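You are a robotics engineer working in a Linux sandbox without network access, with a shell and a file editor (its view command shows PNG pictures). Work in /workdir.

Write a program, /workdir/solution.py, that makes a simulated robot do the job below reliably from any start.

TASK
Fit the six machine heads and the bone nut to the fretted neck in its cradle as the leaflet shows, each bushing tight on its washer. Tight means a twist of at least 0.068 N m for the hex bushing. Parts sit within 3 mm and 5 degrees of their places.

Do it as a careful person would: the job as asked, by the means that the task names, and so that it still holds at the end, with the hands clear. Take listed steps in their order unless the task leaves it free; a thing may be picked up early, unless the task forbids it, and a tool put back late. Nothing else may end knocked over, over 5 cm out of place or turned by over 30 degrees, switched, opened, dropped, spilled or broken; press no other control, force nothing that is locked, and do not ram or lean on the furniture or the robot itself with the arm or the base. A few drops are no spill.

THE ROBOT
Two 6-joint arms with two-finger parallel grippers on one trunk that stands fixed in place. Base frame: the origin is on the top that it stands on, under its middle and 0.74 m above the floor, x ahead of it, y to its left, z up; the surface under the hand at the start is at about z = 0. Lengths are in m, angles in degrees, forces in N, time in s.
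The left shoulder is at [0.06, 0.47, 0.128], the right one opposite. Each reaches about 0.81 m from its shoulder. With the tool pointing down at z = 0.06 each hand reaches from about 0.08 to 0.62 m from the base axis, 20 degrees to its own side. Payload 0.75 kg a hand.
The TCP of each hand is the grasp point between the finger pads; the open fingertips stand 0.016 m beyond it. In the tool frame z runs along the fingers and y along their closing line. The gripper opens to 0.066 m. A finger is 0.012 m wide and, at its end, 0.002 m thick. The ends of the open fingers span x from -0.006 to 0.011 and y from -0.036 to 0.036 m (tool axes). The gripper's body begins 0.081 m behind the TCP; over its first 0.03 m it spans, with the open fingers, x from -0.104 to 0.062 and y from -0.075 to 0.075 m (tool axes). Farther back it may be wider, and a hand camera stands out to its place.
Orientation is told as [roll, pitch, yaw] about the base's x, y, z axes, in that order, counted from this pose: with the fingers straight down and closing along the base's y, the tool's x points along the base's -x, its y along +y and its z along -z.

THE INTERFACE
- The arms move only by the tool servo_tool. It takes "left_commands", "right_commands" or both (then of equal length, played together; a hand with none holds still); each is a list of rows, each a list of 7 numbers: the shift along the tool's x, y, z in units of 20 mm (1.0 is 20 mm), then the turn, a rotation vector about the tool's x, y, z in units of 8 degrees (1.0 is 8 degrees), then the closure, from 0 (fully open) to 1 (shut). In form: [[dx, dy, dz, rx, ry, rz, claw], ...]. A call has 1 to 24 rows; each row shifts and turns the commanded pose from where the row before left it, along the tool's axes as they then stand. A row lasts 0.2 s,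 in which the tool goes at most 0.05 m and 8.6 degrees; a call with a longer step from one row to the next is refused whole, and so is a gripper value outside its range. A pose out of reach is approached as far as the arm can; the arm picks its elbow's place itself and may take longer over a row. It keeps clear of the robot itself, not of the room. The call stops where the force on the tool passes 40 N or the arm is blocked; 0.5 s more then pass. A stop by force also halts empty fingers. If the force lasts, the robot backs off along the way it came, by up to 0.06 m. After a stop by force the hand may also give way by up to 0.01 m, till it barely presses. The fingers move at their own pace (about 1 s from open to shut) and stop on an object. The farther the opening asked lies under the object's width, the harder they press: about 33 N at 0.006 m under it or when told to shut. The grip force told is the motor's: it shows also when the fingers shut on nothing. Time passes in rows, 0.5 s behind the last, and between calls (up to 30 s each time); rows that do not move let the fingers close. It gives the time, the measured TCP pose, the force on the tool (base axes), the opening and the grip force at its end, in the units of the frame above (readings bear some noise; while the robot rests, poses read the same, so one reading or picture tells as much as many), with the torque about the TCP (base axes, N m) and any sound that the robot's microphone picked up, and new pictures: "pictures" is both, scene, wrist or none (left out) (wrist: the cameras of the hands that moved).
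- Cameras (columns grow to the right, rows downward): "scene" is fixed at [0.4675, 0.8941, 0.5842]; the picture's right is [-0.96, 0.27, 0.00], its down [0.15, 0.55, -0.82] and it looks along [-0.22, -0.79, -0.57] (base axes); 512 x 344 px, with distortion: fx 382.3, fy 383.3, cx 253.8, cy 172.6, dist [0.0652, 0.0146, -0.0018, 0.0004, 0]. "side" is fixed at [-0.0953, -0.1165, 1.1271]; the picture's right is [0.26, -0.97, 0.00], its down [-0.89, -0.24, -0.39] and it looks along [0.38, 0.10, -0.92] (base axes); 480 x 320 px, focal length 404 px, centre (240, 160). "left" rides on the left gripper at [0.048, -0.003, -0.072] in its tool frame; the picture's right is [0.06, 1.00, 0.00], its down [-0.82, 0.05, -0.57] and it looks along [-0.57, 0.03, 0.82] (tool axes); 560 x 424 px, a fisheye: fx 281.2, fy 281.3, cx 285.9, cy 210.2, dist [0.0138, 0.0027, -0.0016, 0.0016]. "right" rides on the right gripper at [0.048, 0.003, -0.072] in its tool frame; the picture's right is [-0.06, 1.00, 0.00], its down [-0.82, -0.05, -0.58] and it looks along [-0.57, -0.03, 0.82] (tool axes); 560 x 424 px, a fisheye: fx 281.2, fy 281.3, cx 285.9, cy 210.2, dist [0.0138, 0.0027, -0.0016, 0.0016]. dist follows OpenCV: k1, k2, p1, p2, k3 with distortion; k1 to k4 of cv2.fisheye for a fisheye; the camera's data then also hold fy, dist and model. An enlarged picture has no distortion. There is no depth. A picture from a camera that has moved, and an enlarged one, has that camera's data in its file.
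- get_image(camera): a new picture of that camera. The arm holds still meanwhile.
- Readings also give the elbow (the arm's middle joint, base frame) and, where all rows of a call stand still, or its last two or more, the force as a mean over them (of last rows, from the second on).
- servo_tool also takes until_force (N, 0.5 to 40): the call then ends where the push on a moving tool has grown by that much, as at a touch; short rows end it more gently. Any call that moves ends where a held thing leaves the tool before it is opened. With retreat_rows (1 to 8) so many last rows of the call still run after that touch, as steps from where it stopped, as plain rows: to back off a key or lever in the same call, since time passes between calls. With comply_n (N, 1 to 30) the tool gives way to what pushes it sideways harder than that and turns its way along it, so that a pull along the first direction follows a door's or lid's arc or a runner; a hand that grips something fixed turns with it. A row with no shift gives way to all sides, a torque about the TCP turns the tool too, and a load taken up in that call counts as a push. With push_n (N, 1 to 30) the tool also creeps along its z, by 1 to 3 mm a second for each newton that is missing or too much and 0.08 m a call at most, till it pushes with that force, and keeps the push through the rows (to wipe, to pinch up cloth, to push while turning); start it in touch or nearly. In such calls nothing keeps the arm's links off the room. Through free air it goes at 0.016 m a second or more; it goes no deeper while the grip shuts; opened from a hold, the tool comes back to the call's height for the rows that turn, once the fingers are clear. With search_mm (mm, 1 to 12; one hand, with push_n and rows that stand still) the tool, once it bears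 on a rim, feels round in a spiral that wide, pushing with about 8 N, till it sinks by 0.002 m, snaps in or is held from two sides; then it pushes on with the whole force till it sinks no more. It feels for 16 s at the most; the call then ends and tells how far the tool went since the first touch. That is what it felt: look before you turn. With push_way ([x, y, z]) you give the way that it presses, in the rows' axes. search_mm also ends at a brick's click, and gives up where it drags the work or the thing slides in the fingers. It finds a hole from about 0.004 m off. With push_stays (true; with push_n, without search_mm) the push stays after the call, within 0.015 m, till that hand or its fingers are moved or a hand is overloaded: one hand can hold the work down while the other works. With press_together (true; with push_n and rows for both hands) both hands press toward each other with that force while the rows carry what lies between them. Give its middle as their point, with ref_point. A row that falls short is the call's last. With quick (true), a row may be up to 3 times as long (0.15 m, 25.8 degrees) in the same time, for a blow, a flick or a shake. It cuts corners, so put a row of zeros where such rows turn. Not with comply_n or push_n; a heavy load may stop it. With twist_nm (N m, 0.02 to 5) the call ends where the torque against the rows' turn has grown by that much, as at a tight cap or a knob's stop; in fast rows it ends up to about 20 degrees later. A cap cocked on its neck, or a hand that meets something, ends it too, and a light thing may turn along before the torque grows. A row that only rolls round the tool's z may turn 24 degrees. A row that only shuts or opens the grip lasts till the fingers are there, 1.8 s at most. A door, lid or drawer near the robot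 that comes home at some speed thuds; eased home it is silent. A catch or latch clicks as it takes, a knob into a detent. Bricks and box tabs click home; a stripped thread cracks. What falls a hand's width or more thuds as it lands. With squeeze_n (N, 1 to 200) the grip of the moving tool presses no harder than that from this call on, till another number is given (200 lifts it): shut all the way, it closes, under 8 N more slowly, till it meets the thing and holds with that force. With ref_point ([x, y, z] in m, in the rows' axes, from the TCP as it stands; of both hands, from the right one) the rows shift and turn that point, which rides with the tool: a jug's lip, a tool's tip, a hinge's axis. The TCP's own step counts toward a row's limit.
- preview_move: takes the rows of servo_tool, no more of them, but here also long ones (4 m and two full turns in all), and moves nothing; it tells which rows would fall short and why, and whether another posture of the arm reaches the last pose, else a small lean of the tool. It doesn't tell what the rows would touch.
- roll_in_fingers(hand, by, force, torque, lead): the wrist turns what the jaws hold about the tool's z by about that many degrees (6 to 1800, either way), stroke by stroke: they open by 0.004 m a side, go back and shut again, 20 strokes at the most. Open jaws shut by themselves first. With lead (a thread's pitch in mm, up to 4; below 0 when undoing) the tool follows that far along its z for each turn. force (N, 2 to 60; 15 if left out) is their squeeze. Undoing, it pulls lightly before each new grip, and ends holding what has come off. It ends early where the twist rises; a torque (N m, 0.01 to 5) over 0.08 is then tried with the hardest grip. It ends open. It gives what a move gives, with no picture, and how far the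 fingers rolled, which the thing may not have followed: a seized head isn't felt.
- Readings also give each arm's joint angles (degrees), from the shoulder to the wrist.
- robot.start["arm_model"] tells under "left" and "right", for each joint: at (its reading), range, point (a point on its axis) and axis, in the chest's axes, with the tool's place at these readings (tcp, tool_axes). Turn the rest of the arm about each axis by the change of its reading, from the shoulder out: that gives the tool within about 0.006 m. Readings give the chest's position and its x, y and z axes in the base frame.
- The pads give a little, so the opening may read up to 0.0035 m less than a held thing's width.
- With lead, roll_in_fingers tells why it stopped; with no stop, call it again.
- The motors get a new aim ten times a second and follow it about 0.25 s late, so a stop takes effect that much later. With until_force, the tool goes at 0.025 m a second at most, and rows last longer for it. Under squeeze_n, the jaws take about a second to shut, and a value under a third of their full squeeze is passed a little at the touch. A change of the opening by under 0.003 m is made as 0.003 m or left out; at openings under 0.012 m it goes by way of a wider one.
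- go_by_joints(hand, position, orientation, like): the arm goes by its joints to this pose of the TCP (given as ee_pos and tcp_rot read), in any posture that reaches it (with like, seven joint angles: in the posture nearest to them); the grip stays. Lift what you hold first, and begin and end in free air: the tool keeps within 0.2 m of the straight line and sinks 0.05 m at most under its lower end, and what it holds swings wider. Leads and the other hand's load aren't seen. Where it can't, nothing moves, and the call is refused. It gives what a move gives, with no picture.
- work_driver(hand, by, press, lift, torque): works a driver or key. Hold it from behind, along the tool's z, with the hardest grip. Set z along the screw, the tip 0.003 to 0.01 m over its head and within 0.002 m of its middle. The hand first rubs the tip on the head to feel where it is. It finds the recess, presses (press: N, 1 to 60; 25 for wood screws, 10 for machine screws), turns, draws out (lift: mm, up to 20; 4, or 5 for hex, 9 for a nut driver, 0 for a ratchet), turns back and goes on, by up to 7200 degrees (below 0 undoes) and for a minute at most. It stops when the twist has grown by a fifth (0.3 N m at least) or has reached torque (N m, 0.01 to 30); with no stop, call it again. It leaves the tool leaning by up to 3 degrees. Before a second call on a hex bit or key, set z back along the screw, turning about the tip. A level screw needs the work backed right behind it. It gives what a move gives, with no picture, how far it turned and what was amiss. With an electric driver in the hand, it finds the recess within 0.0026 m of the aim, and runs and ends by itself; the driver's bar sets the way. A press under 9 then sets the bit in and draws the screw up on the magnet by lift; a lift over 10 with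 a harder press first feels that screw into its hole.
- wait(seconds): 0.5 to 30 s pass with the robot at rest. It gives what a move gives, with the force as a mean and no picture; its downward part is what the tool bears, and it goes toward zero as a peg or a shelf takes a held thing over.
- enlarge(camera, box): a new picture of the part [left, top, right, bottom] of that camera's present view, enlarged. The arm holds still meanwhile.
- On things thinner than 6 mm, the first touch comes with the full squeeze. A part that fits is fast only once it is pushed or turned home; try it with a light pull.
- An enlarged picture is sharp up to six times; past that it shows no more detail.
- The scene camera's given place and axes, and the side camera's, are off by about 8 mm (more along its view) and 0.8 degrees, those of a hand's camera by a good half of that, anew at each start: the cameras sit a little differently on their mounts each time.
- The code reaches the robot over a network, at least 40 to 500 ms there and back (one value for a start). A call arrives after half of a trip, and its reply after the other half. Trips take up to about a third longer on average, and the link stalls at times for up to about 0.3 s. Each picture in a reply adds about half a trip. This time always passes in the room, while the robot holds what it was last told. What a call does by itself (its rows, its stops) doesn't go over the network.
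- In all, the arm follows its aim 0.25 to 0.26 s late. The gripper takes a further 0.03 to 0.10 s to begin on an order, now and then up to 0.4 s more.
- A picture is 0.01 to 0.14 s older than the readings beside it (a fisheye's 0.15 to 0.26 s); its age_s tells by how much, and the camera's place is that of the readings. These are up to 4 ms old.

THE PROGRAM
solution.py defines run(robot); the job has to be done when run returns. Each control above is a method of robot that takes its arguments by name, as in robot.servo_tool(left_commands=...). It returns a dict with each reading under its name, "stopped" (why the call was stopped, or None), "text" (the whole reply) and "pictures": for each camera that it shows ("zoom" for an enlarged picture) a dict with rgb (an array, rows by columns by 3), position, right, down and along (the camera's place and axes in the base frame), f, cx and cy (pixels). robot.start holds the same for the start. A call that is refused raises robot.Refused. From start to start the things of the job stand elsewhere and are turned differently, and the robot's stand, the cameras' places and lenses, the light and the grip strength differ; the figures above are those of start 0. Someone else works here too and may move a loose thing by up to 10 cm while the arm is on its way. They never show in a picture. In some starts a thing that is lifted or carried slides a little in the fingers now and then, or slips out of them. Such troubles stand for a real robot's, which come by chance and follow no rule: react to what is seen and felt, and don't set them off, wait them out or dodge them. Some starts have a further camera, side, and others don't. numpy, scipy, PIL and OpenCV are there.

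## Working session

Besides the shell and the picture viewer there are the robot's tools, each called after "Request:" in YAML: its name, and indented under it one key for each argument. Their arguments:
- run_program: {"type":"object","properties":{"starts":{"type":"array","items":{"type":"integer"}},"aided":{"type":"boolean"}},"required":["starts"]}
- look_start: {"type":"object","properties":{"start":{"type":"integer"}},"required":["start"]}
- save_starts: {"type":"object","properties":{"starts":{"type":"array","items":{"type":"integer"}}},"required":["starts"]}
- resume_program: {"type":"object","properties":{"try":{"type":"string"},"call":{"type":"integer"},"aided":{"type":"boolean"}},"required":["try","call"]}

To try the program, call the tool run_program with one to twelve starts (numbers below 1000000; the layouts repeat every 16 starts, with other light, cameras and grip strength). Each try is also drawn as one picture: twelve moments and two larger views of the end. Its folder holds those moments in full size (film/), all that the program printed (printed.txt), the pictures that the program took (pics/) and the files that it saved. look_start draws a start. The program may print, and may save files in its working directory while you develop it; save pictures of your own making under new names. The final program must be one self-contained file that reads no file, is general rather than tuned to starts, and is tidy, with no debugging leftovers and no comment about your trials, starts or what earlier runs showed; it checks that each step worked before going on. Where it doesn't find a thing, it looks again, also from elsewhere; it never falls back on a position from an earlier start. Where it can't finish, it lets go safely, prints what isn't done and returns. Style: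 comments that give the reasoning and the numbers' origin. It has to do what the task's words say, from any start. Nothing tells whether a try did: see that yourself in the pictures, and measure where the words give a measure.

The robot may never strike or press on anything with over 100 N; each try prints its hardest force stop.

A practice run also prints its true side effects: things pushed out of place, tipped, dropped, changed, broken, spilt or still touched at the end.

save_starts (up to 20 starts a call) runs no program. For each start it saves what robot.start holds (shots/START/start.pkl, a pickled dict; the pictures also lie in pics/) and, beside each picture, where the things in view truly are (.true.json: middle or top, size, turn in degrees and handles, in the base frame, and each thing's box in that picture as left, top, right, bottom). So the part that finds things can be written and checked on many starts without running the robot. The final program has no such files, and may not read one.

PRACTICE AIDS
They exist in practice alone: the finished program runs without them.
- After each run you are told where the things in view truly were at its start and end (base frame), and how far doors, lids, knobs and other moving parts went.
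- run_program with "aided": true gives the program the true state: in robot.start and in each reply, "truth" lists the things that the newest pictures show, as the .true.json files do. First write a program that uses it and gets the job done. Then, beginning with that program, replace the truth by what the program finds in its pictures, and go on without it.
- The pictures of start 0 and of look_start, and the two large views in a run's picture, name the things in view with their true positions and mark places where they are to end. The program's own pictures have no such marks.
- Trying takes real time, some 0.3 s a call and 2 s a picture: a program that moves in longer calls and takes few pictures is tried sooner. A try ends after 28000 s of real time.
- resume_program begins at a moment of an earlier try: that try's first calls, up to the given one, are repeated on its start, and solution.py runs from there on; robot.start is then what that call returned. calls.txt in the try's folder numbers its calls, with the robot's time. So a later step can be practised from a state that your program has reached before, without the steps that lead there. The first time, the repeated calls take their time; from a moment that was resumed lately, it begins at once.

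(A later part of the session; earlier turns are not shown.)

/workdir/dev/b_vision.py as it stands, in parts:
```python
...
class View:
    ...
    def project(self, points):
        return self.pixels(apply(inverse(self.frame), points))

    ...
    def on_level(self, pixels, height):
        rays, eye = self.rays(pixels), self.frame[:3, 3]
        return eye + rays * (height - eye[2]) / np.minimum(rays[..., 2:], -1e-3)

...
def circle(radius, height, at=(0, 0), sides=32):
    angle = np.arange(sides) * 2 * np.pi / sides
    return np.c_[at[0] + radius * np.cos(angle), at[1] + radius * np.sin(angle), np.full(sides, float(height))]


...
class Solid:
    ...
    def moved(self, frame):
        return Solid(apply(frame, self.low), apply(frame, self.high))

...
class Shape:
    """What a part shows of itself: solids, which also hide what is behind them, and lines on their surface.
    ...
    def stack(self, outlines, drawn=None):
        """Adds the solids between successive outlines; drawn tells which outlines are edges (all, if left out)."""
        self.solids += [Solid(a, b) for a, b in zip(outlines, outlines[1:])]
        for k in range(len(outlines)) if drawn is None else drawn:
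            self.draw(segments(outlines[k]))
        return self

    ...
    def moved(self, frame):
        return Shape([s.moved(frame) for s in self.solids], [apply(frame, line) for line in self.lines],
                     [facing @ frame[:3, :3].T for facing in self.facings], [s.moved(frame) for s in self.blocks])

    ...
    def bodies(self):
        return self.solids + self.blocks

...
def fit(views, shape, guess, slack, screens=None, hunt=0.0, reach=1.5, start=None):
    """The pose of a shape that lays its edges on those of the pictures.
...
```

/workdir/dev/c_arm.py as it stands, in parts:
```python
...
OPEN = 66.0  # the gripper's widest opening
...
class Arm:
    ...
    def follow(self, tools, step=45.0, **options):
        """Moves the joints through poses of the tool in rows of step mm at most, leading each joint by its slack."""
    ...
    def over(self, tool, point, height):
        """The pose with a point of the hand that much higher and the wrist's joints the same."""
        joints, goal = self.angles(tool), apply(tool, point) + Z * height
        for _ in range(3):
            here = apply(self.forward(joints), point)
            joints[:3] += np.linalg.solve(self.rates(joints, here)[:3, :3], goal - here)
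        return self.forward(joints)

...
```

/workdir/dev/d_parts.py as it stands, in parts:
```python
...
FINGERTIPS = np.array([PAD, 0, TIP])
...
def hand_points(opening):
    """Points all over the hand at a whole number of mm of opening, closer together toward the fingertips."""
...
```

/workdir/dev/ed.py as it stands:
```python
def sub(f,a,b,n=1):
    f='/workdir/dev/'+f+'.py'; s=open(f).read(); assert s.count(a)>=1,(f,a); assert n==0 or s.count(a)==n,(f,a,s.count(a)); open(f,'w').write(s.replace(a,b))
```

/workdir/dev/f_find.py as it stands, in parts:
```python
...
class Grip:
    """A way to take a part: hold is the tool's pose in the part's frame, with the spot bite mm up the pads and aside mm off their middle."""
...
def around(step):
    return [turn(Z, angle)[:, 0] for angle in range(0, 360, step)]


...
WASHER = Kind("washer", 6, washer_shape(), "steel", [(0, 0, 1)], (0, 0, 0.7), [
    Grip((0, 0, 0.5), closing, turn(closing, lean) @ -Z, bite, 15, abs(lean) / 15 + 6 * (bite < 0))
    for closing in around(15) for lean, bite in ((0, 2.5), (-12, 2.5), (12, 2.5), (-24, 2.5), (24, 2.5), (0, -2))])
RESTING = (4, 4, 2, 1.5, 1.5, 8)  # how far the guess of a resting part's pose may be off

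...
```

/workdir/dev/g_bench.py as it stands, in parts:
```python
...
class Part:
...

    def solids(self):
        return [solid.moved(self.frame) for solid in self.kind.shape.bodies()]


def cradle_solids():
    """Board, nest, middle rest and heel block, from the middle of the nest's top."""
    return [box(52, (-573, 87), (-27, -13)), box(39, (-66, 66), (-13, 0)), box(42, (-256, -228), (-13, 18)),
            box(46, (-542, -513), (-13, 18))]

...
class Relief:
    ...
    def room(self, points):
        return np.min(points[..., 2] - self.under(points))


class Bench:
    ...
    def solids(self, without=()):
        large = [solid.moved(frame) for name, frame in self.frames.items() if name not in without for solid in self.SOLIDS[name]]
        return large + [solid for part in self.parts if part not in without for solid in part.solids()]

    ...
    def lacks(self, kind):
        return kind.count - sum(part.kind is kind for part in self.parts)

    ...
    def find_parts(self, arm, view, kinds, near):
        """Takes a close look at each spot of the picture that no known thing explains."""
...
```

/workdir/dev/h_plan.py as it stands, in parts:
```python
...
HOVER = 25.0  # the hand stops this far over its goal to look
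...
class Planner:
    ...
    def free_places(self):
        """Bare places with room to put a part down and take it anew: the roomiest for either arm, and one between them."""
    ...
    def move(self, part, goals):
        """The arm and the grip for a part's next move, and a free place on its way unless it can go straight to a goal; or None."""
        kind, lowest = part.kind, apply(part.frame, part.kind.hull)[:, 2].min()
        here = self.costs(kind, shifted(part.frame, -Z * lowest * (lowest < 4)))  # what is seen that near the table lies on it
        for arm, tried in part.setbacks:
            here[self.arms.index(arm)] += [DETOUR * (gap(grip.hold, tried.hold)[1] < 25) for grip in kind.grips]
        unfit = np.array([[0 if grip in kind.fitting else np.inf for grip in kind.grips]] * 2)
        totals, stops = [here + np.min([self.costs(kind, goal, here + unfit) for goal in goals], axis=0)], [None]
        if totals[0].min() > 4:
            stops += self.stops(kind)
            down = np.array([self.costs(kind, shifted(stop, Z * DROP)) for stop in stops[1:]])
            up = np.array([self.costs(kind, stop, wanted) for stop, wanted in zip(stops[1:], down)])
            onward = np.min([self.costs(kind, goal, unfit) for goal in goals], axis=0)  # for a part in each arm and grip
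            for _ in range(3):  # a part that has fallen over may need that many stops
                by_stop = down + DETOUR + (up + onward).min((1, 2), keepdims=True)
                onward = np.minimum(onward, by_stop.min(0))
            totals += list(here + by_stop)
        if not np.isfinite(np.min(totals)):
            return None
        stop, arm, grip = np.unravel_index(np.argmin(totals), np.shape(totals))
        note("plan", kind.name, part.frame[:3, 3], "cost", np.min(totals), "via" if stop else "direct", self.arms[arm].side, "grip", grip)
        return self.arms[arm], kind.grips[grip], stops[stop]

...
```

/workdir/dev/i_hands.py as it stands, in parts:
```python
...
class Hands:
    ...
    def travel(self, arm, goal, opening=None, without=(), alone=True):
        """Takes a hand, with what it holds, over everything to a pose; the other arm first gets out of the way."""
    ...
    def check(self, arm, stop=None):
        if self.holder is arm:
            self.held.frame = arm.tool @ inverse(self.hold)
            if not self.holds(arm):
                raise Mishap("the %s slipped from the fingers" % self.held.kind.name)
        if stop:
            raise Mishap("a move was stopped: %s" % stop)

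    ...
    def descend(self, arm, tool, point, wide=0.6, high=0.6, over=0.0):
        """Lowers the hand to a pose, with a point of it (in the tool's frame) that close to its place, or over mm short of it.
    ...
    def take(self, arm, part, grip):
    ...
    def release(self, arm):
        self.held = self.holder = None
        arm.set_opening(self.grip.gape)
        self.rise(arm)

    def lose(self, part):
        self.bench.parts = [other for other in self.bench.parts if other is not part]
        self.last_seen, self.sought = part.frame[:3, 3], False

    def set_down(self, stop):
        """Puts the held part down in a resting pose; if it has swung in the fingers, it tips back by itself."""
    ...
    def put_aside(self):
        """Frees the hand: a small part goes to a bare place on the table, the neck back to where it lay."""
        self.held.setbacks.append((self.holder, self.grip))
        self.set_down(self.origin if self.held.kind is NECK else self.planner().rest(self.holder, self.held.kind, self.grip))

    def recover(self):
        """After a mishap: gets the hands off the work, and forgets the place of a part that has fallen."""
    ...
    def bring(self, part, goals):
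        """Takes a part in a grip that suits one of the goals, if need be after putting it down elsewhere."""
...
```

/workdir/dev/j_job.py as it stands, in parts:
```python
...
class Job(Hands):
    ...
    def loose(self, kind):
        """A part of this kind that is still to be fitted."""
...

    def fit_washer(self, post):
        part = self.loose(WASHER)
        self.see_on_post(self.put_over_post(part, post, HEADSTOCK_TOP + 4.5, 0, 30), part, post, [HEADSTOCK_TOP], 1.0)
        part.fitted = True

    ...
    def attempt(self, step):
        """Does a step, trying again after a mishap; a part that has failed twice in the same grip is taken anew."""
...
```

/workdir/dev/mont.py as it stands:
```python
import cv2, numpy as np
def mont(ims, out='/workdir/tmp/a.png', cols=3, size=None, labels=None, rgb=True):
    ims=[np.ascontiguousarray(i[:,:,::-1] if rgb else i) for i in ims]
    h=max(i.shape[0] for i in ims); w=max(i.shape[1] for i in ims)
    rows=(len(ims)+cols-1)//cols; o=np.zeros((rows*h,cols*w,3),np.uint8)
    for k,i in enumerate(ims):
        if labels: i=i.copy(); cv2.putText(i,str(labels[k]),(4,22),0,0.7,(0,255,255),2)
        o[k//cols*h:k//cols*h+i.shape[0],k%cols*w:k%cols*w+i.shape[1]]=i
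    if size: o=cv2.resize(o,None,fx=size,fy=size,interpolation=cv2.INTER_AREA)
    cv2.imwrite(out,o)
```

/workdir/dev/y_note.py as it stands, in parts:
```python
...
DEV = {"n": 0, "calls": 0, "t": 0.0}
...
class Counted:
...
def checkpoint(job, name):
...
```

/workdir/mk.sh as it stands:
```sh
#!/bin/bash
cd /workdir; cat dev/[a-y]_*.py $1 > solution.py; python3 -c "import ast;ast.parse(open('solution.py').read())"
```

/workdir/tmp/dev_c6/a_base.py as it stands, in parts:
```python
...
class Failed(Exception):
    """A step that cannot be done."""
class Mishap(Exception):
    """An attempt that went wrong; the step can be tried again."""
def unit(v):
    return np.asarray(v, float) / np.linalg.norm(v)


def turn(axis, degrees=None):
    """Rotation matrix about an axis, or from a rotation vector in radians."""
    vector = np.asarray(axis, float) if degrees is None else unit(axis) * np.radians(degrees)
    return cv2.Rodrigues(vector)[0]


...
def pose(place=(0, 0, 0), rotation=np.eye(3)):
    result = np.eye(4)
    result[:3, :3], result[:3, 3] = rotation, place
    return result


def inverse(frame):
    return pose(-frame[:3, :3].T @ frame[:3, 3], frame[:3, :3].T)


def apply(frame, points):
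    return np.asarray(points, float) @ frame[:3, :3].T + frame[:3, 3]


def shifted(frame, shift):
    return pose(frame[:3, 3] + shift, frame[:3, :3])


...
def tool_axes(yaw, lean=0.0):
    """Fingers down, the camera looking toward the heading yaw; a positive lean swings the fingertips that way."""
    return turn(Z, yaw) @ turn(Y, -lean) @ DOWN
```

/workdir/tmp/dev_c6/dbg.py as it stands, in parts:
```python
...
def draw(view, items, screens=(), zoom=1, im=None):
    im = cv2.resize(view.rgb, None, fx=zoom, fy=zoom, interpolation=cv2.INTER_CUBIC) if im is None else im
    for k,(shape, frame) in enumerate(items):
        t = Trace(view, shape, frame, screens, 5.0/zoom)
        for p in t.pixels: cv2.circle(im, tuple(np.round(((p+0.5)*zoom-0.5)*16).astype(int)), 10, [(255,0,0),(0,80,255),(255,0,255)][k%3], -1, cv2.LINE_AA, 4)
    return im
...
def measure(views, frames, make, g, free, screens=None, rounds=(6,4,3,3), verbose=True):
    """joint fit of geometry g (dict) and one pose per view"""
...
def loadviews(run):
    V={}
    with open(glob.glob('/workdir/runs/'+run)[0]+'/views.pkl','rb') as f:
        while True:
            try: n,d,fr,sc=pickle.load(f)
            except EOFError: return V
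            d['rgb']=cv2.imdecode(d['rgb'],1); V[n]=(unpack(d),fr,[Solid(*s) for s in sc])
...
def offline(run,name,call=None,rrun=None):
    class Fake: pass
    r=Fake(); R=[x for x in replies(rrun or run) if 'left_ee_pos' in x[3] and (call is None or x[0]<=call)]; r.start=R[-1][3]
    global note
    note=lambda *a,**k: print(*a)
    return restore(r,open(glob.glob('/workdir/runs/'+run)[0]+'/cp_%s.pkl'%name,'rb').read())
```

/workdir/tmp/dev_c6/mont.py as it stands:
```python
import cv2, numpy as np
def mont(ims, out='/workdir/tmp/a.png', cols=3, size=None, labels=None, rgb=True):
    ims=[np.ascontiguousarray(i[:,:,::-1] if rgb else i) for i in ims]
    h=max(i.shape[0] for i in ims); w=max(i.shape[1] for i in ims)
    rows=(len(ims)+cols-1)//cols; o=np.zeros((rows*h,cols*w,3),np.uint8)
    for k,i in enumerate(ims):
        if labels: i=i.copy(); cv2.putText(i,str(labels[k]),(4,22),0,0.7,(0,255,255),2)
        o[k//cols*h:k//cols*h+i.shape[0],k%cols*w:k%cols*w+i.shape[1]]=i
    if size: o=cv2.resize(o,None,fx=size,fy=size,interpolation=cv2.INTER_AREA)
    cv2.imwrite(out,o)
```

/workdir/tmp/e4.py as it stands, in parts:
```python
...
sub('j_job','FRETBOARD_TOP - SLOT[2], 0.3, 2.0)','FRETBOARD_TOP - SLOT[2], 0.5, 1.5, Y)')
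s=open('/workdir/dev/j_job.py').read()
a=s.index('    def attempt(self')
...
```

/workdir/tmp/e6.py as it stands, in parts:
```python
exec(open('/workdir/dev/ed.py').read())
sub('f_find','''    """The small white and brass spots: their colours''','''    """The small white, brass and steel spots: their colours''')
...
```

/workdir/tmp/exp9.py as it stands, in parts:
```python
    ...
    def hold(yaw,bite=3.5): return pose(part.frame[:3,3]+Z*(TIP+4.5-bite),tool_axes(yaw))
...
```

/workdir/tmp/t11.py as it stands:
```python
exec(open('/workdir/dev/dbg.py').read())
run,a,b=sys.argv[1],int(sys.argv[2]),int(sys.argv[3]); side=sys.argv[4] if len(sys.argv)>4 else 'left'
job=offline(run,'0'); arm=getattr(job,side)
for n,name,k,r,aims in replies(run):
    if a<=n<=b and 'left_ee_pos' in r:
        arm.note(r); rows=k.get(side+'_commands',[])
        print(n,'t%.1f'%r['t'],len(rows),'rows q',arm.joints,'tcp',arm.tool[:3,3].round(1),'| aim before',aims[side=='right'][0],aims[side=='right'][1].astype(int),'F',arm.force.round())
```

View /workdir/tmp/a.png

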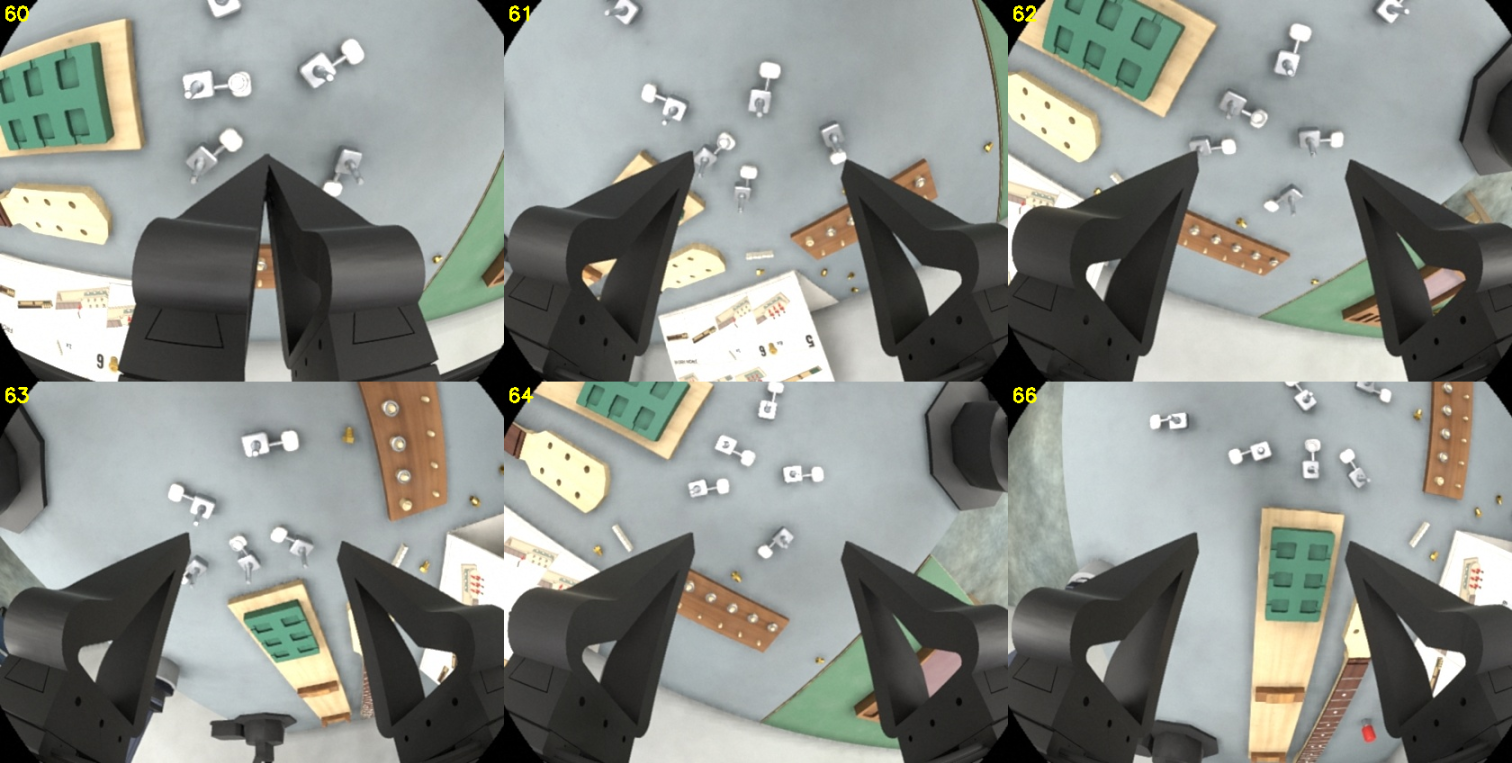

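```bash
cd /workdir && python3 - <<'E'
exec(open('dev/ed.py').read())
sub('f_find','''RESTING = (4,''','''# One that lies upside down is moved the same way, and turned over by the fingertips' corner, as far aslant as the hand can lean.
WASHER.grips += [Grip((0, 0, 1), closing, Z, -2, 15, 0) for closing in around(15)]
CORNER_GRIPS = [Grip((0, 0, 0.5), closing, turn(closing, 44) @ Z, -1.1, 15, 0, aside=-6) for closing in around(15)]
RESTING = (4,''')
sub('g_bench','''    def solids(self):
        return [solid.moved(self.frame) for solid in self.kind.shape.bodies()]
''','''    def solids(self):
        return [solid.moved(self.frame) for solid in self.kind.shape.bodies()]

    def grounded(self):
        """Its pose, where what is seen within 4 mm of the table is taken to lie on it."""
        lowest = apply(self.frame, self.kind.hull)[:, 2].min()
        return shifted(self.frame, -Z * lowest * (lowest < 4))
''')
sub('h_plan','''        kind, lowest = part.kind, apply(part.frame, part.kind.hull)[:, 2].min()
        here = self.costs(kind, shifted(part.frame, -Z * lowest * (lowest < 4)))  # what is seen that near the table lies on it
''','''        kind, here = part.kind, self.costs(part.kind, part.grounded())
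''')
sub('j_job','''    def fit_washer(self, post):
        part = self.loose(WASHER)
''','''    def turn_over(self, part, angle=102, low=3, back=0):
        """Swings an overturned washer past the upright and lets it fall on its underside; from a cramped place it is only moved."""
        def swing(grip):
            frame = part.grounded()
            closing = frame[:3, :3] @ grip.hold[:3, 1]
            return [pose(apply(frame, grip.spot) + Z * height, turn(closing, -angle * part_)) @ pose(-apply(frame, grip.spot)) @ frame @ grip.hold
                    for part_, height in ((0, 2), (0, 25), (0.25, 25), (0.5, 25), (0.75, 25), (1, 30))]

        planner = self.planner(part)
        ways = [(sum(planner.cost(arm, tool, grip.gape, 5, 70) for tool in swing(grip)), arm, grip) for arm in self.arms for grip in CORNER_GRIPS]
        cost, arm, grip = min(ways, key=lambda way: way[0])
        note("turning", cost, arm.side)
        if cost > 12:
            costs = planner.costs(WASHER, part.grounded())
            if not np.isfinite(costs.min()):
                raise Mishap("an overturned washer cannot be taken")
            arm, grip = np.unravel_index(np.argmin(costs), costs.shape)
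            self.take(self.arms[arm], part, WASHER.grips[grip])
            return self.put_aside()
        tools, ground = swing(grip)[2:], apply(part.grounded(), Z * 1.5)[2]
        self.take(arm, part, grip)
        self.check(arm, arm.follow(tools, rest=1))
        points = apply(tools[-1], np.vstack([hand_points(round(grip.gape)), apply(inverse(self.hold), WASHER.hull)]))
        tips = apply(tools[-1], FINGERTIPS)[2] - ground - 6.5
        self.descend(arm, shifted(tools[-1], -Z * min(tips, planner.tight.room(points) + low)), FINGERTIPS, 2, 0.8)
        self.at = part.frame
        if back:
            way = -unit(arm.tool[:3, 2] * [1, 1, 0])
            row = np.r_[way @ arm.tool[:3, :3] * back / 20, 0, 0, 0].tolist()
            arm.note(self.robot.servo_tool(**{arm.side + "_commands": [row + [1.0]] * 1 + [row + [1 - grip.gape / OPEN]] * 3}))
            arm.aim, arm.sides = arm.joints.copy(), np.zeros(6)
        self.release(arm)
        self.lose(part)

    def fit_washer(self, post):
        part = self.loose(WASHER)
''')
E
cat > tmp/exp.py <<'E'

OFF_PEG = [Grip((0, 0, 0.5), closing, turn(closing, 42) @ -Z, 2.5, 15, 0) for closing in around(15)]


def flip(job, part, grips, lean):
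    planner = job.planner(part)
    frame = shifted(part.grounded(), Z * 1.5)
    arm = job.left
    cost, grip = min(((planner.cost(arm, frame @ g.hold, g.gape), g) for g in grips), key=lambda p: p[0])
    if not np.isfinite(cost):
        raise Mishap("no grip")
    job.take(arm, part, grip)
    planner = job.planner()
    points = np.vstack([hand_points(23), apply(inverse(job.hold), WASHER.hull)])
    tools = [pose(place, tool_axes(yaw, lean)) @ pose(-FINGERTIPS) for place in planner.free_places() for yaw in range(0, 360, 15)]
    tools = [shifted(tool, Z * (1 - apply(tool, points)[:, 2].min())) for tool in tools]
    tool = min(tools, key=lambda t: planner.cost(arm, t, 23, lean=80))
    job.travel(arm, arm.over(tool, FINGERTIPS, HOVER))
    job.descend(arm, tool, FINGERTIPS, 2, 0.8)
    job.at = part.frame
    job.release(arm)
    job.lose(part)


def refind(job, *what):
    job.find_parts([WASHER], job.last_seen)
    if job.bench.lacks(WASHER):
        note("FLIP lost", *what)
        raise Failed("lost")
    part, at = job.bench.parts[0], job.at
    note("FLIP", *what, "tilt", np.degrees(np.arccos(at[2, 2])), "edge", apply(at, WASHER.hull)[:, 2].min(), "->", part.frame[2, 2], "moved", np.linalg.norm((part.frame - at)[:2, 3]))
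    return part


def run(robot):
    job = Job(Counted(robot))
    DEV["arms"] = job.arms
    job.attempt(job.survey)
    checkpoint(job, "0")
    variants = [(102, 3, 0), (105, 3, 0), (100, 0, 15), (110, 3, 0)]
    k = int(robot.start["left_ee_pos"][0] * 1e4)
    part = job.bench.loose(WASHER)[0]
    while DEV["t"] < 950:
        try:
            if job.bench.lacks(WASHER):
                part = refind(job, "after mishap")
            if part.frame[2, 2] > 0:
                flip(job, part, OFF_PEG, 58)
                part = refind(job, "down")
            else:
                job.turn_over(part, *variants[k % 4])
                if job.bench.lacks(WASHER):
                    part = refind(job, "up", variants[k % 4])
                    k += 1
            if part.frame[2, 2] > 0:
                pegs = [p for p in job.bench.loose(WASHER) if p.frame[2, 3] > 10]
                if not pegs:
                    break
                part = pegs[0]
        except Mishap as mishap:
            note("MISHAP", mishap)
            job.recover()
            if job.held:
                job.put_aside()
        except Failed:
            break
E
./mk.sh tmp/exp.py; python3 tmp/undefined.py | grep -v unused | head; python3 - <<'E'
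exec(open('/workdir/dev/dbg.py').read())
job=offline('032_start111','12')
note=lambda *a,**k: None
import collections
for place in [(333,232),(386,158),(300,350),(200,300),(500,420),(180,100),(560,200),(450,100)]:
    part=Part(WASHER,pose([*place,0])@WASHER.rests[1]); planner=job.planner(part)
    def swing(grip,angle=102):
            frame = part.grounded()
            closing = frame[:3, :3] @ grip.hold[:3, 1]
            return [pose(apply(frame, grip.spot) + Z * height, turn(closing, -angle * part_)) @ pose(-apply(frame, grip.spot)) @ frame @ grip.hold
                    for part_, height in ((0, 2), (0, 25), (0.25, 25), (0.5, 25), (0.75, 25), (1, 30))]
    c=np.array([[[planner.cost(arm, tool, grip.gape, 5, 70) for tool in swing(grip)] for grip in CORNER_GRIPS] for arm in job.arms])
    print(place,np.isfinite(c).sum((0,1)),np.sort(c.sum(2).ravel())[:3], planner.costs(WASHER,part.grounded()).min())
print([np.degrees(np.arccos(-t[2,2])).round() for t in swing(CORNER_GRIPS[0])], swing(CORNER_GRIPS[0])[-1][2,0])
E
```

```text
unknown members {'__dict__', 'SHAPES', 'SOLIDS'}
(333, 232) [ 8 19 23 22 20  6] [15.85   inf   inf] 2.999519565323715e-32
(386, 158) [ 5 12 23 22 24  5] [ 4.63 10.36   inf] 2.999519565323715e-32
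(300, 350) [ 8 18 23 22 16 12] [3.87 3.97 4.32] 0.8630070088033281
(200, 300) [12 13 18 22 13 10] [7.78 7.88 7.93] 1.4965079059075799
(500, 420) [13 17 23 22 22 10] [0. 0. 1.] 2.999519565323715e-32
(180, 100) [ 1  3 14 17  4  2] [inf inf inf] 1.0
(560, 200) [3 5 0 0 0 5] [inf inf inf] inf
(450, 100) [ 4  7 12 18 14 11] [inf inf inf] 8.998558695971146e-32
[np.float64(44.0), np.float64(44.0), np.float64(18.0), np.float64(7.0), np.float64(32.0), np.float64(58.0)] -0.8480480961564261
```

```bash
cd /workdir && python3 - <<'E'
exec(open('dev/ed.py').read())
s=open('dev/j_job.py').read()
a=s.index('    def turn_over'); b=s.index('        self.take(arm, part, grip)\n        self.check(arm, arm.follow(tools')
s=s[:a]+'''    def turn_over(self, part, angle=102, low=3, back=0):
        """Swings an overturned washer past the upright and lets it fall on its underside; from a cramped place it is only moved."""
        def swing(frame, grip):
            spot, tool = apply(frame, grip.spot), frame @ grip.hold
            return [pose(spot + Z * height, turn(tool[:3, 1], -angle * share)) @ pose(-spot) @ tool
                    for share, height in ((0, 2), (0, 25), (0.25, 25), (0.5, 25), (0.75, 25), (1, 30))]

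        planner, here = self.planner(part), part.grounded()
        ways = itertools.product([here] + [pose(place) @ WASHER.rests[1] for place in planner.free_places()], self.arms, CORNER_GRIPS)
        frame, arm, grip = min(ways, key=lambda way: 15 * (way[0] is not here) + sum(
            planner.cost(way[1], tool, way[2].gape, 5, 70) for tool in swing(way[0], way[2])))
        note("turning", frame is here, arm.side)
        if frame is not here:
            return self.set_down(self.bring(part, [frame @ pose(rotation=turn(Z, yaw)) for yaw in range(0, 360, 30)]))
        tools, ground = swing(frame, grip)[2:], apply(frame, Z * 1.5)[2]
'''+s[b:]
open('dev/j_job.py','w').write(s)
sub('f_find','''WASHER.grips += [Grip((0, 0, 1), closing, Z, -2, 15, 0) for closing in around(15)]
''','')
sub('f_find','''    for closing in around(15) for lean, bite in ((0, 2.5), (-12, 2.5), (12, 2.5), (-24, 2.5), (24, 2.5), (0, -2))])''',
'''    for closing in around(15) for lean, bite in ((0, 2.5), (-12, 2.5), (12, 2.5), (-24, 2.5), (24, 2.5), (0, -2), (180, -2))])''')
sub('f_find','abs(lean) / 15 + 6 * (bite < 0))','6 if bite < 0 else abs(lean) / 15)')
sub('f_find','# One that lies upside down is moved the same way, and turned over by','# One that lies upside down is turned over by')
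E
./mk.sh tmp/exp.py; python3 tmp/undefined.py | grep -v unused | head
```

```text
unknown members {'__dict__', 'SHAPES', 'SOLIDS'}
```

Request:
run_program:
  starts: [101,97,106,111,103,96]

```text
start 101: the program ran to its end; ended at 323 s after 173 calls; force stops 0; side effects: none; picture: runs/034_start101/film.png
truly, at the start (base frame, m): fretted maple neck middle [0.42, -0.253, 0.014], turned -92.0 degrees; slotted bone nut middle [0.476, 0.12, 0.005], turned -28.0 degrees; machine head middle [0.279, 0.281, 0.02], turned 42.0 degrees; dished washer middle [0.48, 0.372, 0.018], turned -88.0 degrees; machine head middle [0.354, 0.195, 0.02], turned 43.0 degrees; dished washer middle [0.481, 0.338, 0.018], turned -88.0 degrees; machine head middle [0.125, 0.24, 0.02], turned 95.0 degrees; dished washer middle [0.482, 0.304, 0.018], turned -88.0 degrees; machine head middle [0.3, 0.199, 0.02], turned 7.0 degrees; machine head middle [0.226, 0.2, 0.02], turned 113.0 degrees; machine head middle [0.372, 0.304, 0.02], turned -99.0 degrees; hex bushing middle [0.517, 0.089, 0.005], turned 54.0 degrees; hex bushing middle [0.441, 0.287, 0.005], turned 67.0 degrees; hex bushing middle [0.507, 0.494, 0.005], turned 103.0 degrees; hex bushing middle [0.643, 0.203, 0.005], turned -46.0 degrees; hex bushing middle [0.707, 0.186, 0.005], turned 25.0 degrees
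truly, at the end (base frame, m): fretted maple neck middle [0.42, -0.253, 0.014], turned -92.0 degrees; slotted bone nut middle [0.476, 0.12, 0.005], turned -28.0 degrees; machine head middle [0.279, 0.281, 0.02], turned 42.0 degrees; dished washer middle [0.48, 0.372, 0.018], turned -88.0 degrees; machine head middle [0.354, 0.195, 0.02], turned 43.0 degrees; dished washer middle [0.481, 0.338, 0.018], turned -88.0 degrees; machine head middle [0.125, 0.24, 0.02], turned 95.0 degrees; dished washer middle [0.482, 0.304, 0.018], turned -88.0 degrees; machine head middle [0.3, 0.199, 0.02], turned 7.0 degrees; dished washer middle [0.483, 0.27, 0.018], turned -88.0 degrees; machine head middle [0.226, 0.2, 0.02], turned 113.0 degrees; dished washer middle [0.484, 0.236, 0.018], turned -88.0 degrees; machine head middle [0.372, 0.304, 0.02], turned -99.0 degrees; hex bushing middle [0.517, 0.089, 0.005], turned 54.0 degrees; hex bushing middle [0.441, 0.287, 0.005], turned 67.0 degrees; hex bushing middle [0.507, 0.494, 0.005], turned 103.0 degrees

start 97: the simulator could not run this start; take another

start 106: the program ran to its end; ended at 522 s after 247 calls; force stops 0; side effects: none; picture: runs/034_start106/film.png
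truly, at the start (base frame, m): fretted maple neck middle [0.413, -0.172, 0.014], turned -90.0 degrees; slotted bone nut middle [0.481, 0.099, 0.005], turned 9.0 degrees; machine head middle [0.382, 0.274, 0.02], turned -161.0 degrees; dished washer middle [0.453, 0.392, 0.018], turned -96.0 degrees; machine head middle [0.385, 0.387, 0.02], turned -175.0 degrees; dished washer middle [0.45, 0.358, 0.018], turned -96.0 degrees; machine head middle [0.289, 0.353, 0.02], turned 115.0 degrees; dished washer middle [0.446, 0.325, 0.018], turned -96.0 degrees; machine head middle [0.314, 0.414, 0.02], turned 88.0 degrees; dished washer middle [0.443, 0.291, 0.018], turned -96.0 degrees; machine head middle [0.59, 0.473, 0.02], turned -166.0 degrees; dished washer middle [0.439, 0.257, 0.018], turned -96.0 degrees; machine head middle [0.673, 0.245, 0.02], turned 29.0 degrees; dished washer middle [0.436, 0.223, 0.018], turned -96.0 degrees; hex bushing middle [0.482, 0.473, 0.005], turned -19.0 degrees; hex bushing middle [0.342, 0.327, 0.005], turned 151.0 degrees
truly, at the end (base frame, m): fretted maple neck middle [0.413, -0.172, 0.014], turned -90.0 degrees; slotted bone nut middle [0.481, 0.099, 0.005], turned 9.0 degrees; machine head middle [0.382, 0.274, 0.02], turned -161.0 degrees; dished washer middle [0.453, 0.392, 0.018], turned -96.0 degrees; machine head middle [0.385, 0.387, 0.02], turned -175.0 degrees; dished washer middle [0.449, 0.358, 0.018], turned -96.0 degrees; machine head middle [0.289, 0.353, 0.02], turned 115.0 degrees; dished washer middle [0.446, 0.325, 0.018], turned -96.0 degrees; machine head middle [0.314, 0.414, 0.02], turned 88.0 degrees; dished washer middle [0.442, 0.291, 0.018], turned -96.0 degrees; machine head middle [0.59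, 0.473, 0.02], turned -166.0 degrees; dished washer middle [0.179, -0.104, 0.001], turned 53.0 degrees; machine head middle [0.673, 0.245, 0.02], turned 29.0 degrees; dished washer middle [0.255, 0.249, 0.001], turned -161.0 degrees; hex bushing middle [0.482, 0.473, 0.005], turned -19.0 degrees; hex bushing middle [0.342, 0.327, 0.005], turned 151.0 degrees

start 111: the program ran to its end; ended at 961 s after 453 calls; force stops 0; side effects: none; picture: runs/034_start111/film.png
truly, at the start (base frame, m): fretted maple neck middle [0.358, -0.188, 0.014], turned -90.0 degrees; slotted bone nut middle [0.588, 0.231, 0.005], turned 21.0 degrees; machine head middle [0.298, 0.408, 0.02], turned 32.0 degrees; dished washer middle [0.407, 0.405, 0.018], turned -90.0 degrees; machine head middle [0.199, 0.242, 0.02], turned 156.0 degrees; dished washer middle [0.407, 0.371, 0.018], turned -90.0 degrees; machine head middle [0.342, 0.47, 0.02], turned 86.0 degrees; dished washer middle [0.407, 0.337, 0.018], turned -90.0 degrees; machine head middle [0.298, 0.331, 0.02], turned 160.0 degrees; dished washer middle [0.407, 0.303, 0.018], turned -90.0 degrees; machine head middle [0.581, 0.292, 0.02], turned 132.0 degrees; dished washer middle [0.407, 0.269, 0.018], turned -90.0 degrees; machine head middle [0.136, 0.356, 0.02], turned -127.0 degrees; hex bushing middle [0.602, 0.372, 0.005], turned -13.0 degrees; hex bushing middle [0.152, 0.122, 0.005], turned 141.0 degrees; hex bushing middle [0.633, 0.364, 0.005], turned 175.0 degrees
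truly, at the end (base frame, m): fretted maple neck middle [0.358, -0.188, 0.014], turned -90.0 degrees; slotted bone nut middle [0.588, 0.231, 0.005], turned 21.0 degrees; machine head middle [0.298, 0.408, 0.02], turned 32.0 degrees; dished washer middle [0.407, 0.406, 0.018], turned -90.0 degrees; machine head middle [0.199, 0.242, 0.02], turned 156.0 degrees; dished washer middle [0.407, 0.372, 0.018], turned -90.0 degrees; machine head middle [0.342, 0.47, 0.02], turned 86.0 degrees; dished washer middle [0.407, 0.338, 0.018], turned -90.0 degrees; machine head middle [0.298, 0.331, 0.02], turned 160.0 degrees; dished washer middle [0.407, 0.304, 0.018], turned -90.0 degrees; machine head middle [0.581, 0.292, 0.02], turned 132.0 degrees; dished washer middle [0.407, 0.27, 0.018], turned -90.0 degrees; machine head middle [0.136, 0.356, 0.02], turned -127.0 degrees; dished washer middle [0.106, 0.19, 0.001], turned -162.0 degrees; hex bushing middle [0.602, 0.372, 0.005], turned -13.0 degrees; hex bushing middle [0.152, 0.122, 0.005], turned 141.0 degrees

start 103: the program ran to its end; ended at 295 s after 126 calls; force stops 0; side effects: none; picture: runs/034_start103/film.png
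truly, at the start (base frame, m): fretted maple neck middle [0.432, -0.206, 0.014], turned -90.0 degrees; slotted bone nut middle [0.544, 0.131, 0.005], turned 18.0 degrees; machine head middle [0.209, 0.386, 0.02], turned 180.0 degrees; dished washer middle [0.457, 0.355, 0.018], turned -90.0 degrees; machine head middle [0.541, 0.432, 0.02], turned 57.0 degrees; dished washer middle [0.457, 0.321, 0.018], turned -90.0 degrees; machine head middle [0.424, 0.444, 0.02], turned -100.0 degrees; dished washer middle [0.457, 0.287, 0.018], turned -90.0 degrees; machine head middle [0.351, 0.283, 0.02], turned -50.0 degrees; dished washer middle [0.457, 0.253, 0.018], turned -90.0 degrees; machine head middle [0.158, 0.246, 0.02], turned 17.0 degrees; dished washer middle [0.457, 0.219, 0.018], turned -90.0 degrees; machine head middle [0.33, 0.214, 0.02], turned -125.0 degrees; dished washer middle [0.457, 0.185, 0.018], turned -90.0 degrees; hex bushing middle [0.584, 0.289, 0.005], turned 32.0 degrees; hex bushing middle [0.105, 0.31, 0.005], turned -111.0 degrees
truly, at the end (base frame, m): fretted maple neck middle [0.432, -0.206, 0.014], turned -90.0 degrees; slotted bone nut middle [0.544, 0.131, 0.005], turned 18.0 degrees; machine head middle [0.209, 0.386, 0.02], turned 180.0 degrees; dished washer middle [0.457, 0.355, 0.018], turned -90.0 degrees; machine head middle [0.541, 0.432, 0.02], turned 57.0 degrees; dished washer middle [0.457, 0.321, 0.018], turned -90.0 degrees; machine head middle [0.424, 0.444, 0.02], turned -100.0 degrees; dished washer middle [0.457, 0.287, 0.018], turned -90.0 degrees; machine head middle [0.351, 0.283, 0.02], turned -50.0 degrees; dished washer middle [0.457, 0.253, 0.018], turned -90.0 degrees; machine head middle [0.158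, 0.246, 0.02], turned 17.0 degrees; dished washer middle [0.456, 0.219, 0.018], turned -90.0 degrees; machine head middle [0.33, 0.214, 0.02], turned -125.0 degrees; dished washer middle [0.165, -0.09, 0.001], turned -109.0 degrees; hex bushing middle [0.584, 0.289, 0.005], turned 32.0 degrees; hex bushing middle [0.105, 0.31, 0.005], turned -111.0 degrees

start 96: the program ran to its end; ended at 259 s after 144 calls; force stops 0; side effects: none; picture: runs/034_start96/film.png
truly, at the start (base frame, m): fretted maple neck middle [0.416, -0.225, 0.014], turned -88.0 degrees; slotted bone nut middle [0.093, -0.011, 0.005], turned 179.0 degrees; machine head middle [0.267, 0.454, 0.02], turned -42.0 degrees; dished washer middle [0.447, 0.347, 0.018], turned -90.0 degrees; machine head middle [0.271, 0.231, 0.02], turned 109.0 degrees; dished washer middle [0.447, 0.313, 0.018], turned -90.0 degrees; machine head middle [0.375, 0.2, 0.02], turned 161.0 degrees; dished washer middle [0.447, 0.279, 0.018], turned -90.0 degrees; machine head middle [0.289, 0.293, 0.02], turned 32.0 degrees; dished washer middle [0.447, 0.245, 0.018], turned -90.0 degrees; machine head middle [0.628, 0.415, 0.02], turned 7.0 degrees; dished washer middle [0.447, 0.211, 0.018], turned -90.0 degrees; machine head middle [0.206, 0.298, 0.02], turned -131.0 degrees; dished washer middle [0.447, 0.177, 0.018], turned -90.0 degrees; hex bushing middle [0.612, 0.224, 0.005], turned -87.0 degrees; hex bushing middle [0.552, 0.237, 0.005], turned 71.0 degrees
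truly, at the end (base frame, m): fretted maple neck middle [0.416, -0.225, 0.014], turned -88.0 degrees; slotted bone nut middle [0.093, -0.011, 0.005], turned 179.0 degrees; machine head middle [0.267, 0.454, 0.02], turned -42.0 degrees; dished washer middle [0.447, 0.347, 0.018], turned -90.0 degrees; machine head middle [0.271, 0.231, 0.02], turned 109.0 degrees; dished washer middle [0.447, 0.313, 0.018], turned -90.0 degrees; machine head middle [0.375, 0.2, 0.02], turned 161.0 degrees; dished washer middle [0.447, 0.279, 0.018], turned -90.0 degrees; machine head middle [0.289, 0.293, 0.02], turned 32.0 degrees; dished washer middle [0.446, 0.245, 0.018], turned -90.0 degrees; machine head middle [0.628, 0.415, 0.02], turned 7.0 degrees; dished washer middle [0.446, 0.211, 0.018], turned -90.0 degrees; machine head middle [0.206, 0.298, 0.02], turned -131.0 degrees; dished washer middle [0.168, -0.092, 0.001], turned -142.0 degrees; hex bushing middle [0.612, 0.224, 0.005], turned -87.0 degrees; hex bushing middle [0.552, 0.237, 0.005], turned 71.0 degrees
```

```bash
cd /workdir; ls -la runs/034_start97 2>/dev/null | grep -v " n[0-9]" | head; tail -c 300 runs/034_start97/log.txt; df -h . | tail -1; for s in 101 106 111 103 96; do echo == $s; grep "FLIP\|MISHAP\|turning\|STOPPED" runs/034_start$s/log.txt | cut -c1-130 | head -40; done
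```

```text
total 33108
drwxr-xr-x   4 agent agent     4096 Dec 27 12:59 .
drwxr-xr-x 101 agent agent     4096 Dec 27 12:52 ..
drwxr-xr-x   2 agent agent    20480 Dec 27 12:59 .link
-rw-r--r--   1 agent agent     7992 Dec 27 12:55 cp_0.pkl
-rw-r--r--   1 agent agent 15181022 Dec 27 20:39 log.txt
drwxr-xr-x   2 agent agent    12288 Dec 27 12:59 pics
-rw-r--r--   1 agent agent        0 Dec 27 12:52 printed.txt
-rw-r--r--   1 agent agent   416070 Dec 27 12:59 replies.pkl
-rw-r--r--   1 agent agent   114903 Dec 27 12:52 solution.py
[279 476] MISHAP no grip
[279 476] MISHAP no grip
[279 476] MISHAP no grip
[279 476] MISHAP no grip
[279 476] MISHAP no grip
[279 476] MISHAP no grip
[279 476] MISHAP no grip
[279 476] MISHAP no grip
[279 476] MISHAP no grip
[279 476] MISHAP no grip
[279 476] MISHAP no grip
[279 476] MISHAP no grip
/dev/vda        252G  7.1G   75G   9% /
== 101
[103 208] FLIP down tilt 100.42 edge 5.68 -> -1.00 moved 6.07
[103 208] turning True right
[173 322] FLIP lost up (105, 3, 0)
== 106
[94 219] FLIP down tilt 100.50 edge 6.53 -> -1.00 moved 13.50
[94 219] turning True left
[117 262] FLIP up (100, 0, 15) tilt 81.57 edge 9.09 -> -1.00 moved 0.10
[117 262] turning True left
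[136 302] FLIP up (110, 3, 0) tilt 69.73 edge 17.52 -> -1.00 moved 7.06
[136 302] turning True left
[158 344] FLIP up (102, 3, 0) tilt 79.96 edge 5.05 -> -1.00 moved 8.58
[158 344] turning True left
[185 400] FLIP up (105, 3, 0) tilt 75.75 edge 10.80 -> 1.00 moved 9.91
[196 426] MISHAP the washer slipped from the fingers
[247 519] FLIP lost after mishap
== 111
[96 206] FLIP down tilt 101.25 edge 7.14 -> -1.00 moved 8.56
[96 206] turning True left
[110 236] STOPPED servo_tool stopped in row 7 (left hand): the held thing left the tool; the commanded pose is now the measured on
[110 236] MISHAP the washer slipped from the fingers
[117 240] FLIP after mishap tilt 101.25 edge 7.14 -> -1.00 moved 9.93
[117 240] turning True left
[124 258] MISHAP the fingers do not get to the washer
[125 260] turning True left
[132 275] MISHAP the fingers do not get to the washer
[133 276] turning True left
[140 292] MISHAP the fingers do not get to the washer
[141 293] turning True left
[148 309] MISHAP the fingers do not get to the washer
[149 310] turning True left
[156 326] MISHAP the fingers do not get to the washer
[157 328] turning True left
[164 343] MISHAP the fingers do not get to the washer
[165 345] turning True left
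[172 360] MISHAP the fingers do not get to the washer
[173 362] turning True left
[180 377] MISHAP the fingers do not get to the washer
[181 379] turning True left
[188 395] MISHAP the fingers do not get to the washer
[189 396] turning True left
[196 412] MISHAP the fingers do not get to the washer
[197 413] turning True left
[204 429] MISHAP the fingers do not get to the washer
[205 430] turning True left
[212 446] MISHAP the fingers do not get to the washer
[213 447] turning True left
[220 463] MISHAP the fingers do not get to the washer
[221 464] turning True left
[228 480] MISHAP the fingers do not get to the washer
[229 482] turning True left
[236 497] MISHAP the fingers do not get to the washer
[237 498] turning True left
[244 514] MISHAP the fingers do not get to the washer
[245 516] turning True left
[252 531] MISHAP the fingers do not get to the washer
[253 533] turning True left
== 103
[126 292] FLIP lost down
== 96
[144 258] FLIP lost down
```

```bash
cd /workdir
head -c 200000 runs/034_start97/log.txt | grep "FLIP\|MISHAP\|turning\|STOPPED" | uniq | cut -c1-130 | head -20; rm runs/034_start97/log.txt; grep -A3 "^\[117 240\] turning" runs/034_start111/log.txt | cut -c1-200;  grep -B2 "do not get" runs/032_start40/log.txt | cut -c1-200; python3 tmp/t11.py 034_start111 117 125; grep -A8 "descend" runs/034_start96/log.txt | tail -9 | cut -c1-140
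```

```text
[99 194] FLIP down tilt 101.14 edge 6.72 -> -1.00 moved 7.82
[99 194] turning True left
[110 210] MISHAP the fingers missed the washer
[111 212] turning True left
[113 214] MISHAP a washer has been moved
[114 215] turning True left
[126 230] STOPPED servo_tool stopped in row 7 (left hand): the held thing left the tool; the commanded pose is now the measured on
[126 230] MISHAP the washer slipped from the fingers
[135 245] FLIP after mishap tilt 101.14 edge 6.72 -> -1.00 moved 15.41
[135 245] turning True left
[150 265] STOPPED servo_tool stopped in row 6 (left hand): the held thing left the tool; the commanded pose is now the measured on
[150 265] MISHAP the washer slipped from the fingers
[159 281] FLIP after mishap tilt 101.14 edge 6.72 -> -1.00 moved 16.79
[159 281] turning True left
[161 286] MISHAP a washer is no longer where it was
[169 302] FLIP after mishap tilt 101.14 edge 6.72 -> -1.00 moved 106.51
[169 302] turning True left
[184 324] MISHAP the fingers missed the washer
[185 325] turning True left
[187 326] MISHAP a washer has been moved
[117 240] turning True left
[120 253] see 0.96 184 moved [-0.65  1.91  0.18] [0.25 0.02 0.74] #60
[124 258] descend [-1.1 -3.4 23. ] [-1.  -3.4 22.8] [-1.1 -3.2 22.6] -> [-1.06 -3.14 22.47] 3.49
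[124 258] MISHAP the fingers do not get to the washer
[543 784] see 0.98 116 moved [-0.42 -0.24 -0.49] [ 0.01  0.41 -0.45] #167
[547 790] descend [ 7.5 -5.1 47.3] [  9.3 -12.3  45.8] [ 12.6 -20.3  44.6] -> [ 12.5  -20.71  40.09] 9.93
[547 790] MISHAP the fingers do not get to the bushing
--
[551 812] see 0.96 194 moved [-0.27 -0.7  -0.54] [ 0.37 -0.11  0.35] #168
[555 817] descend [ 6.2 -3.8 54.1] [ 8.5 -9.7 52.3] [ 13.5 -22.8  50.9] -> [ 13.27 -21.46  46.8 ] 8.67
[555 817] MISHAP the fingers do not get to the bushing
--
[559 840] see 0.97 127 moved [0.18 0.71 0.6 ] [-0.32  0.06 -0.42] #169
[563 845] descend [ 7.  -4.8 45.9] [ 10.7 -15.2  46. ] [ 12.2 -20.5  43.9] -> [ 11.77 -19.22  40.16] 8.65
[563 845] MISHAP the fingers do not get to the bushing
--
[567 868] see 0.96 200 moved [-0.15 -0.73 -0.46] [ 0.35 -0.16  0.41] #170
[571 873] descend [ 5.5 -5.1 52.9] [  6.5 -12.3  50.8] [ 12.8 -20.2  49.9] -> [ 13.57 -22.    46.29] 9.24
[571 873] MISHAP the fingers do not get to the bushing
118 t249.8 24 rows q [-68.62   3.58  94.76  13.4  105.21   8.11] tcp [211.  210.8 201.6] | aim before [-80.06 -34.55 133.29   0.52  76.66   3.2 ] [-1  1  1 -1 -1 -1] F [ 1. -0.  2.]
119 t253.1 12 rows q [-90.86  23.77 104.21  13.67  90.41  17.05] tcp [104.2 177.8  41. ] | aim before [-80.06 -34.55 133.29   0.52  76.66   3.2 ] [-1  1  1 -1 -1 -1] F [-0. -2.  3.]
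121 t254.7 3 rows q [-90.81  24.23 104.25  13.53  90.28  16.89] tcp [104.  178.5  38.2] | aim before [-91.01  24.42 104.64  13.43  90.12  16.93] [ 1  1  1 -1 -1 -1] F [-0. -1.  3.]
122 t255.8 3 rows q [-90.8   24.25 104.26  13.54  90.25  16.9 ] tcp [104.1 178.5  38. ] | aim before [-90.46  25.08 104.31  13.09  89.79  16.57] [0 1 0 0 0 0] F [-0. -2.  3.]
123 t256.8 3 rows q [-90.75  24.26 104.28  13.47  90.23  16.92] tcp [104.1 178.7  37.8] | aim before [-90.4   27.08 103.45  13.28  90.02  16.67] [0 1 0 0 0 0] F [ 0. -1.  4.]
124 t257.8 3 rows q [-90.75  24.26 104.31  13.47  90.21  16.91] tcp [104.1 178.8  37.7] | aim before [-90.24  29.08 102.81  13.28  90.02  16.67] [0 1 0 0 0 0] F [ 1. -1.  2.]
125 t259.6 4 rows q [-91.17  15.18 105.35  13.62  94.34  17.75] tcp [102.5 185.7  89.8] | aim before [-90.07  31.08 102.04  13.28  90.02  16.67] [ 0 -1 -1  0  1  1] F [-0. -2. -5.]
[93 187] descend [0.4 0.3 6.4] [1.3 1.7 3.4] [0. 1. 2.] -> [0.04 1.05 0.46] 0.30
[98 197] lookout #51
[100 200] lookout #52
[101 200] spot steel [408.06 212.33   6.  ] washer 0.13 47 [409.55 214.98   1.44] -1.00 #53
[103 206] lookout #54
[104 206] spot steel [ 375.19 -156.16    6.  ] washer 0.12 24 [ 376.56 -160.06    1.5 ] -1.00 #55
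[106 211] lookout #56
[107 211] spot steel [-94.59  36.71   6.  ] washer 0.20 40 [-102.29   30.43    1.41] -1.00 #57
[109 216] lookout #58
```

```bash
cd /workdir && python3 - <<'E'
exec(open('/workdir/dev/dbg.py').read())
V=loadviews('032_start111')
ims=[]
for n in (154,155,156,157,171,174):
    v=V[n][0]; p=v.project(V[n][1][0][:3,3]); c=np.clip(p.astype(int),140,420)
    ims.append(cv2.resize(v.rgb[c[1]-140:c[1]+140,c[0]-140:c[0]+140],None,fx=1.6,fy=1.6,interpolation=cv2.INTER_CUBIC))
mont(ims,cols=3)
def make(g): return Shape().stack([circle(g['a'],-9),circle(g['a'],0)],drawn=[0,1]).stack([circle(g['b'],0),circle(g['b'],g['h']),circle(g['c'],g['t'])],drawn=[0,2])
ns=(154,155,156,157,158,171,174,180,192)
job=offline('032_start111','12')
fr=[]
for n in ns:
    f=fit([V[n][0]],make(dict(a=5.5,b=3.8,h=2.5,c=2.8,t=3.5)),pose(V[n][0].on_level(V[n][0].project(V[n][1][0][:3,3]),16.5)),(3,3,1,.3,.3,1),hunt=3); fr.append(f.frame); print(n,f.share,f.frame[:3,3])
g,fr=measure([V[n][0] for n in ns],fr,make,dict(a=5.5,b=3.8,h=2.5,c=2.8,t=3.5),['b','h','c','t'])
ims=[]
for n,f in list(zip(ns,fr))[:3]+list(zip(ns,fr))[5:8]:
    v=V[n][0]; p=v.project(f[:3,3]); c=np.clip(p.astype(int),110,450)
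    im=draw(v,[(make(g),f)],zoom=2); ims.append(im[2*c[1]-220:2*c[1]+220,2*c[0]-220:2*c[0]+220])
mont(ims,cols=3)
E
```

```text
154 0.8439811587680128 [409.55 271.05  16.32]
155 0.8518189134962402 [408.78 305.34  17.13]
156 0.8145812637988981 [408.27 339.32  17.48]
157 0.8373461452018068 [407.92 373.22  17.6 ]
158 0.777076752523433 [407.37 407.09  18.01]
171 0.8604139688287353 [409.25 270.21  16.62]
174 0.8947762432027253 [409.29 237.11  16.56]
180 0.8738118839066901 [409.08 236.93  16.73]
192 0.9291541001963601 [409.4  271.21  16.46]
b=3.72(0.01) h=2.50(1.00) c=2.64(0.01) t=3.69(0.03) rms 0.49
```

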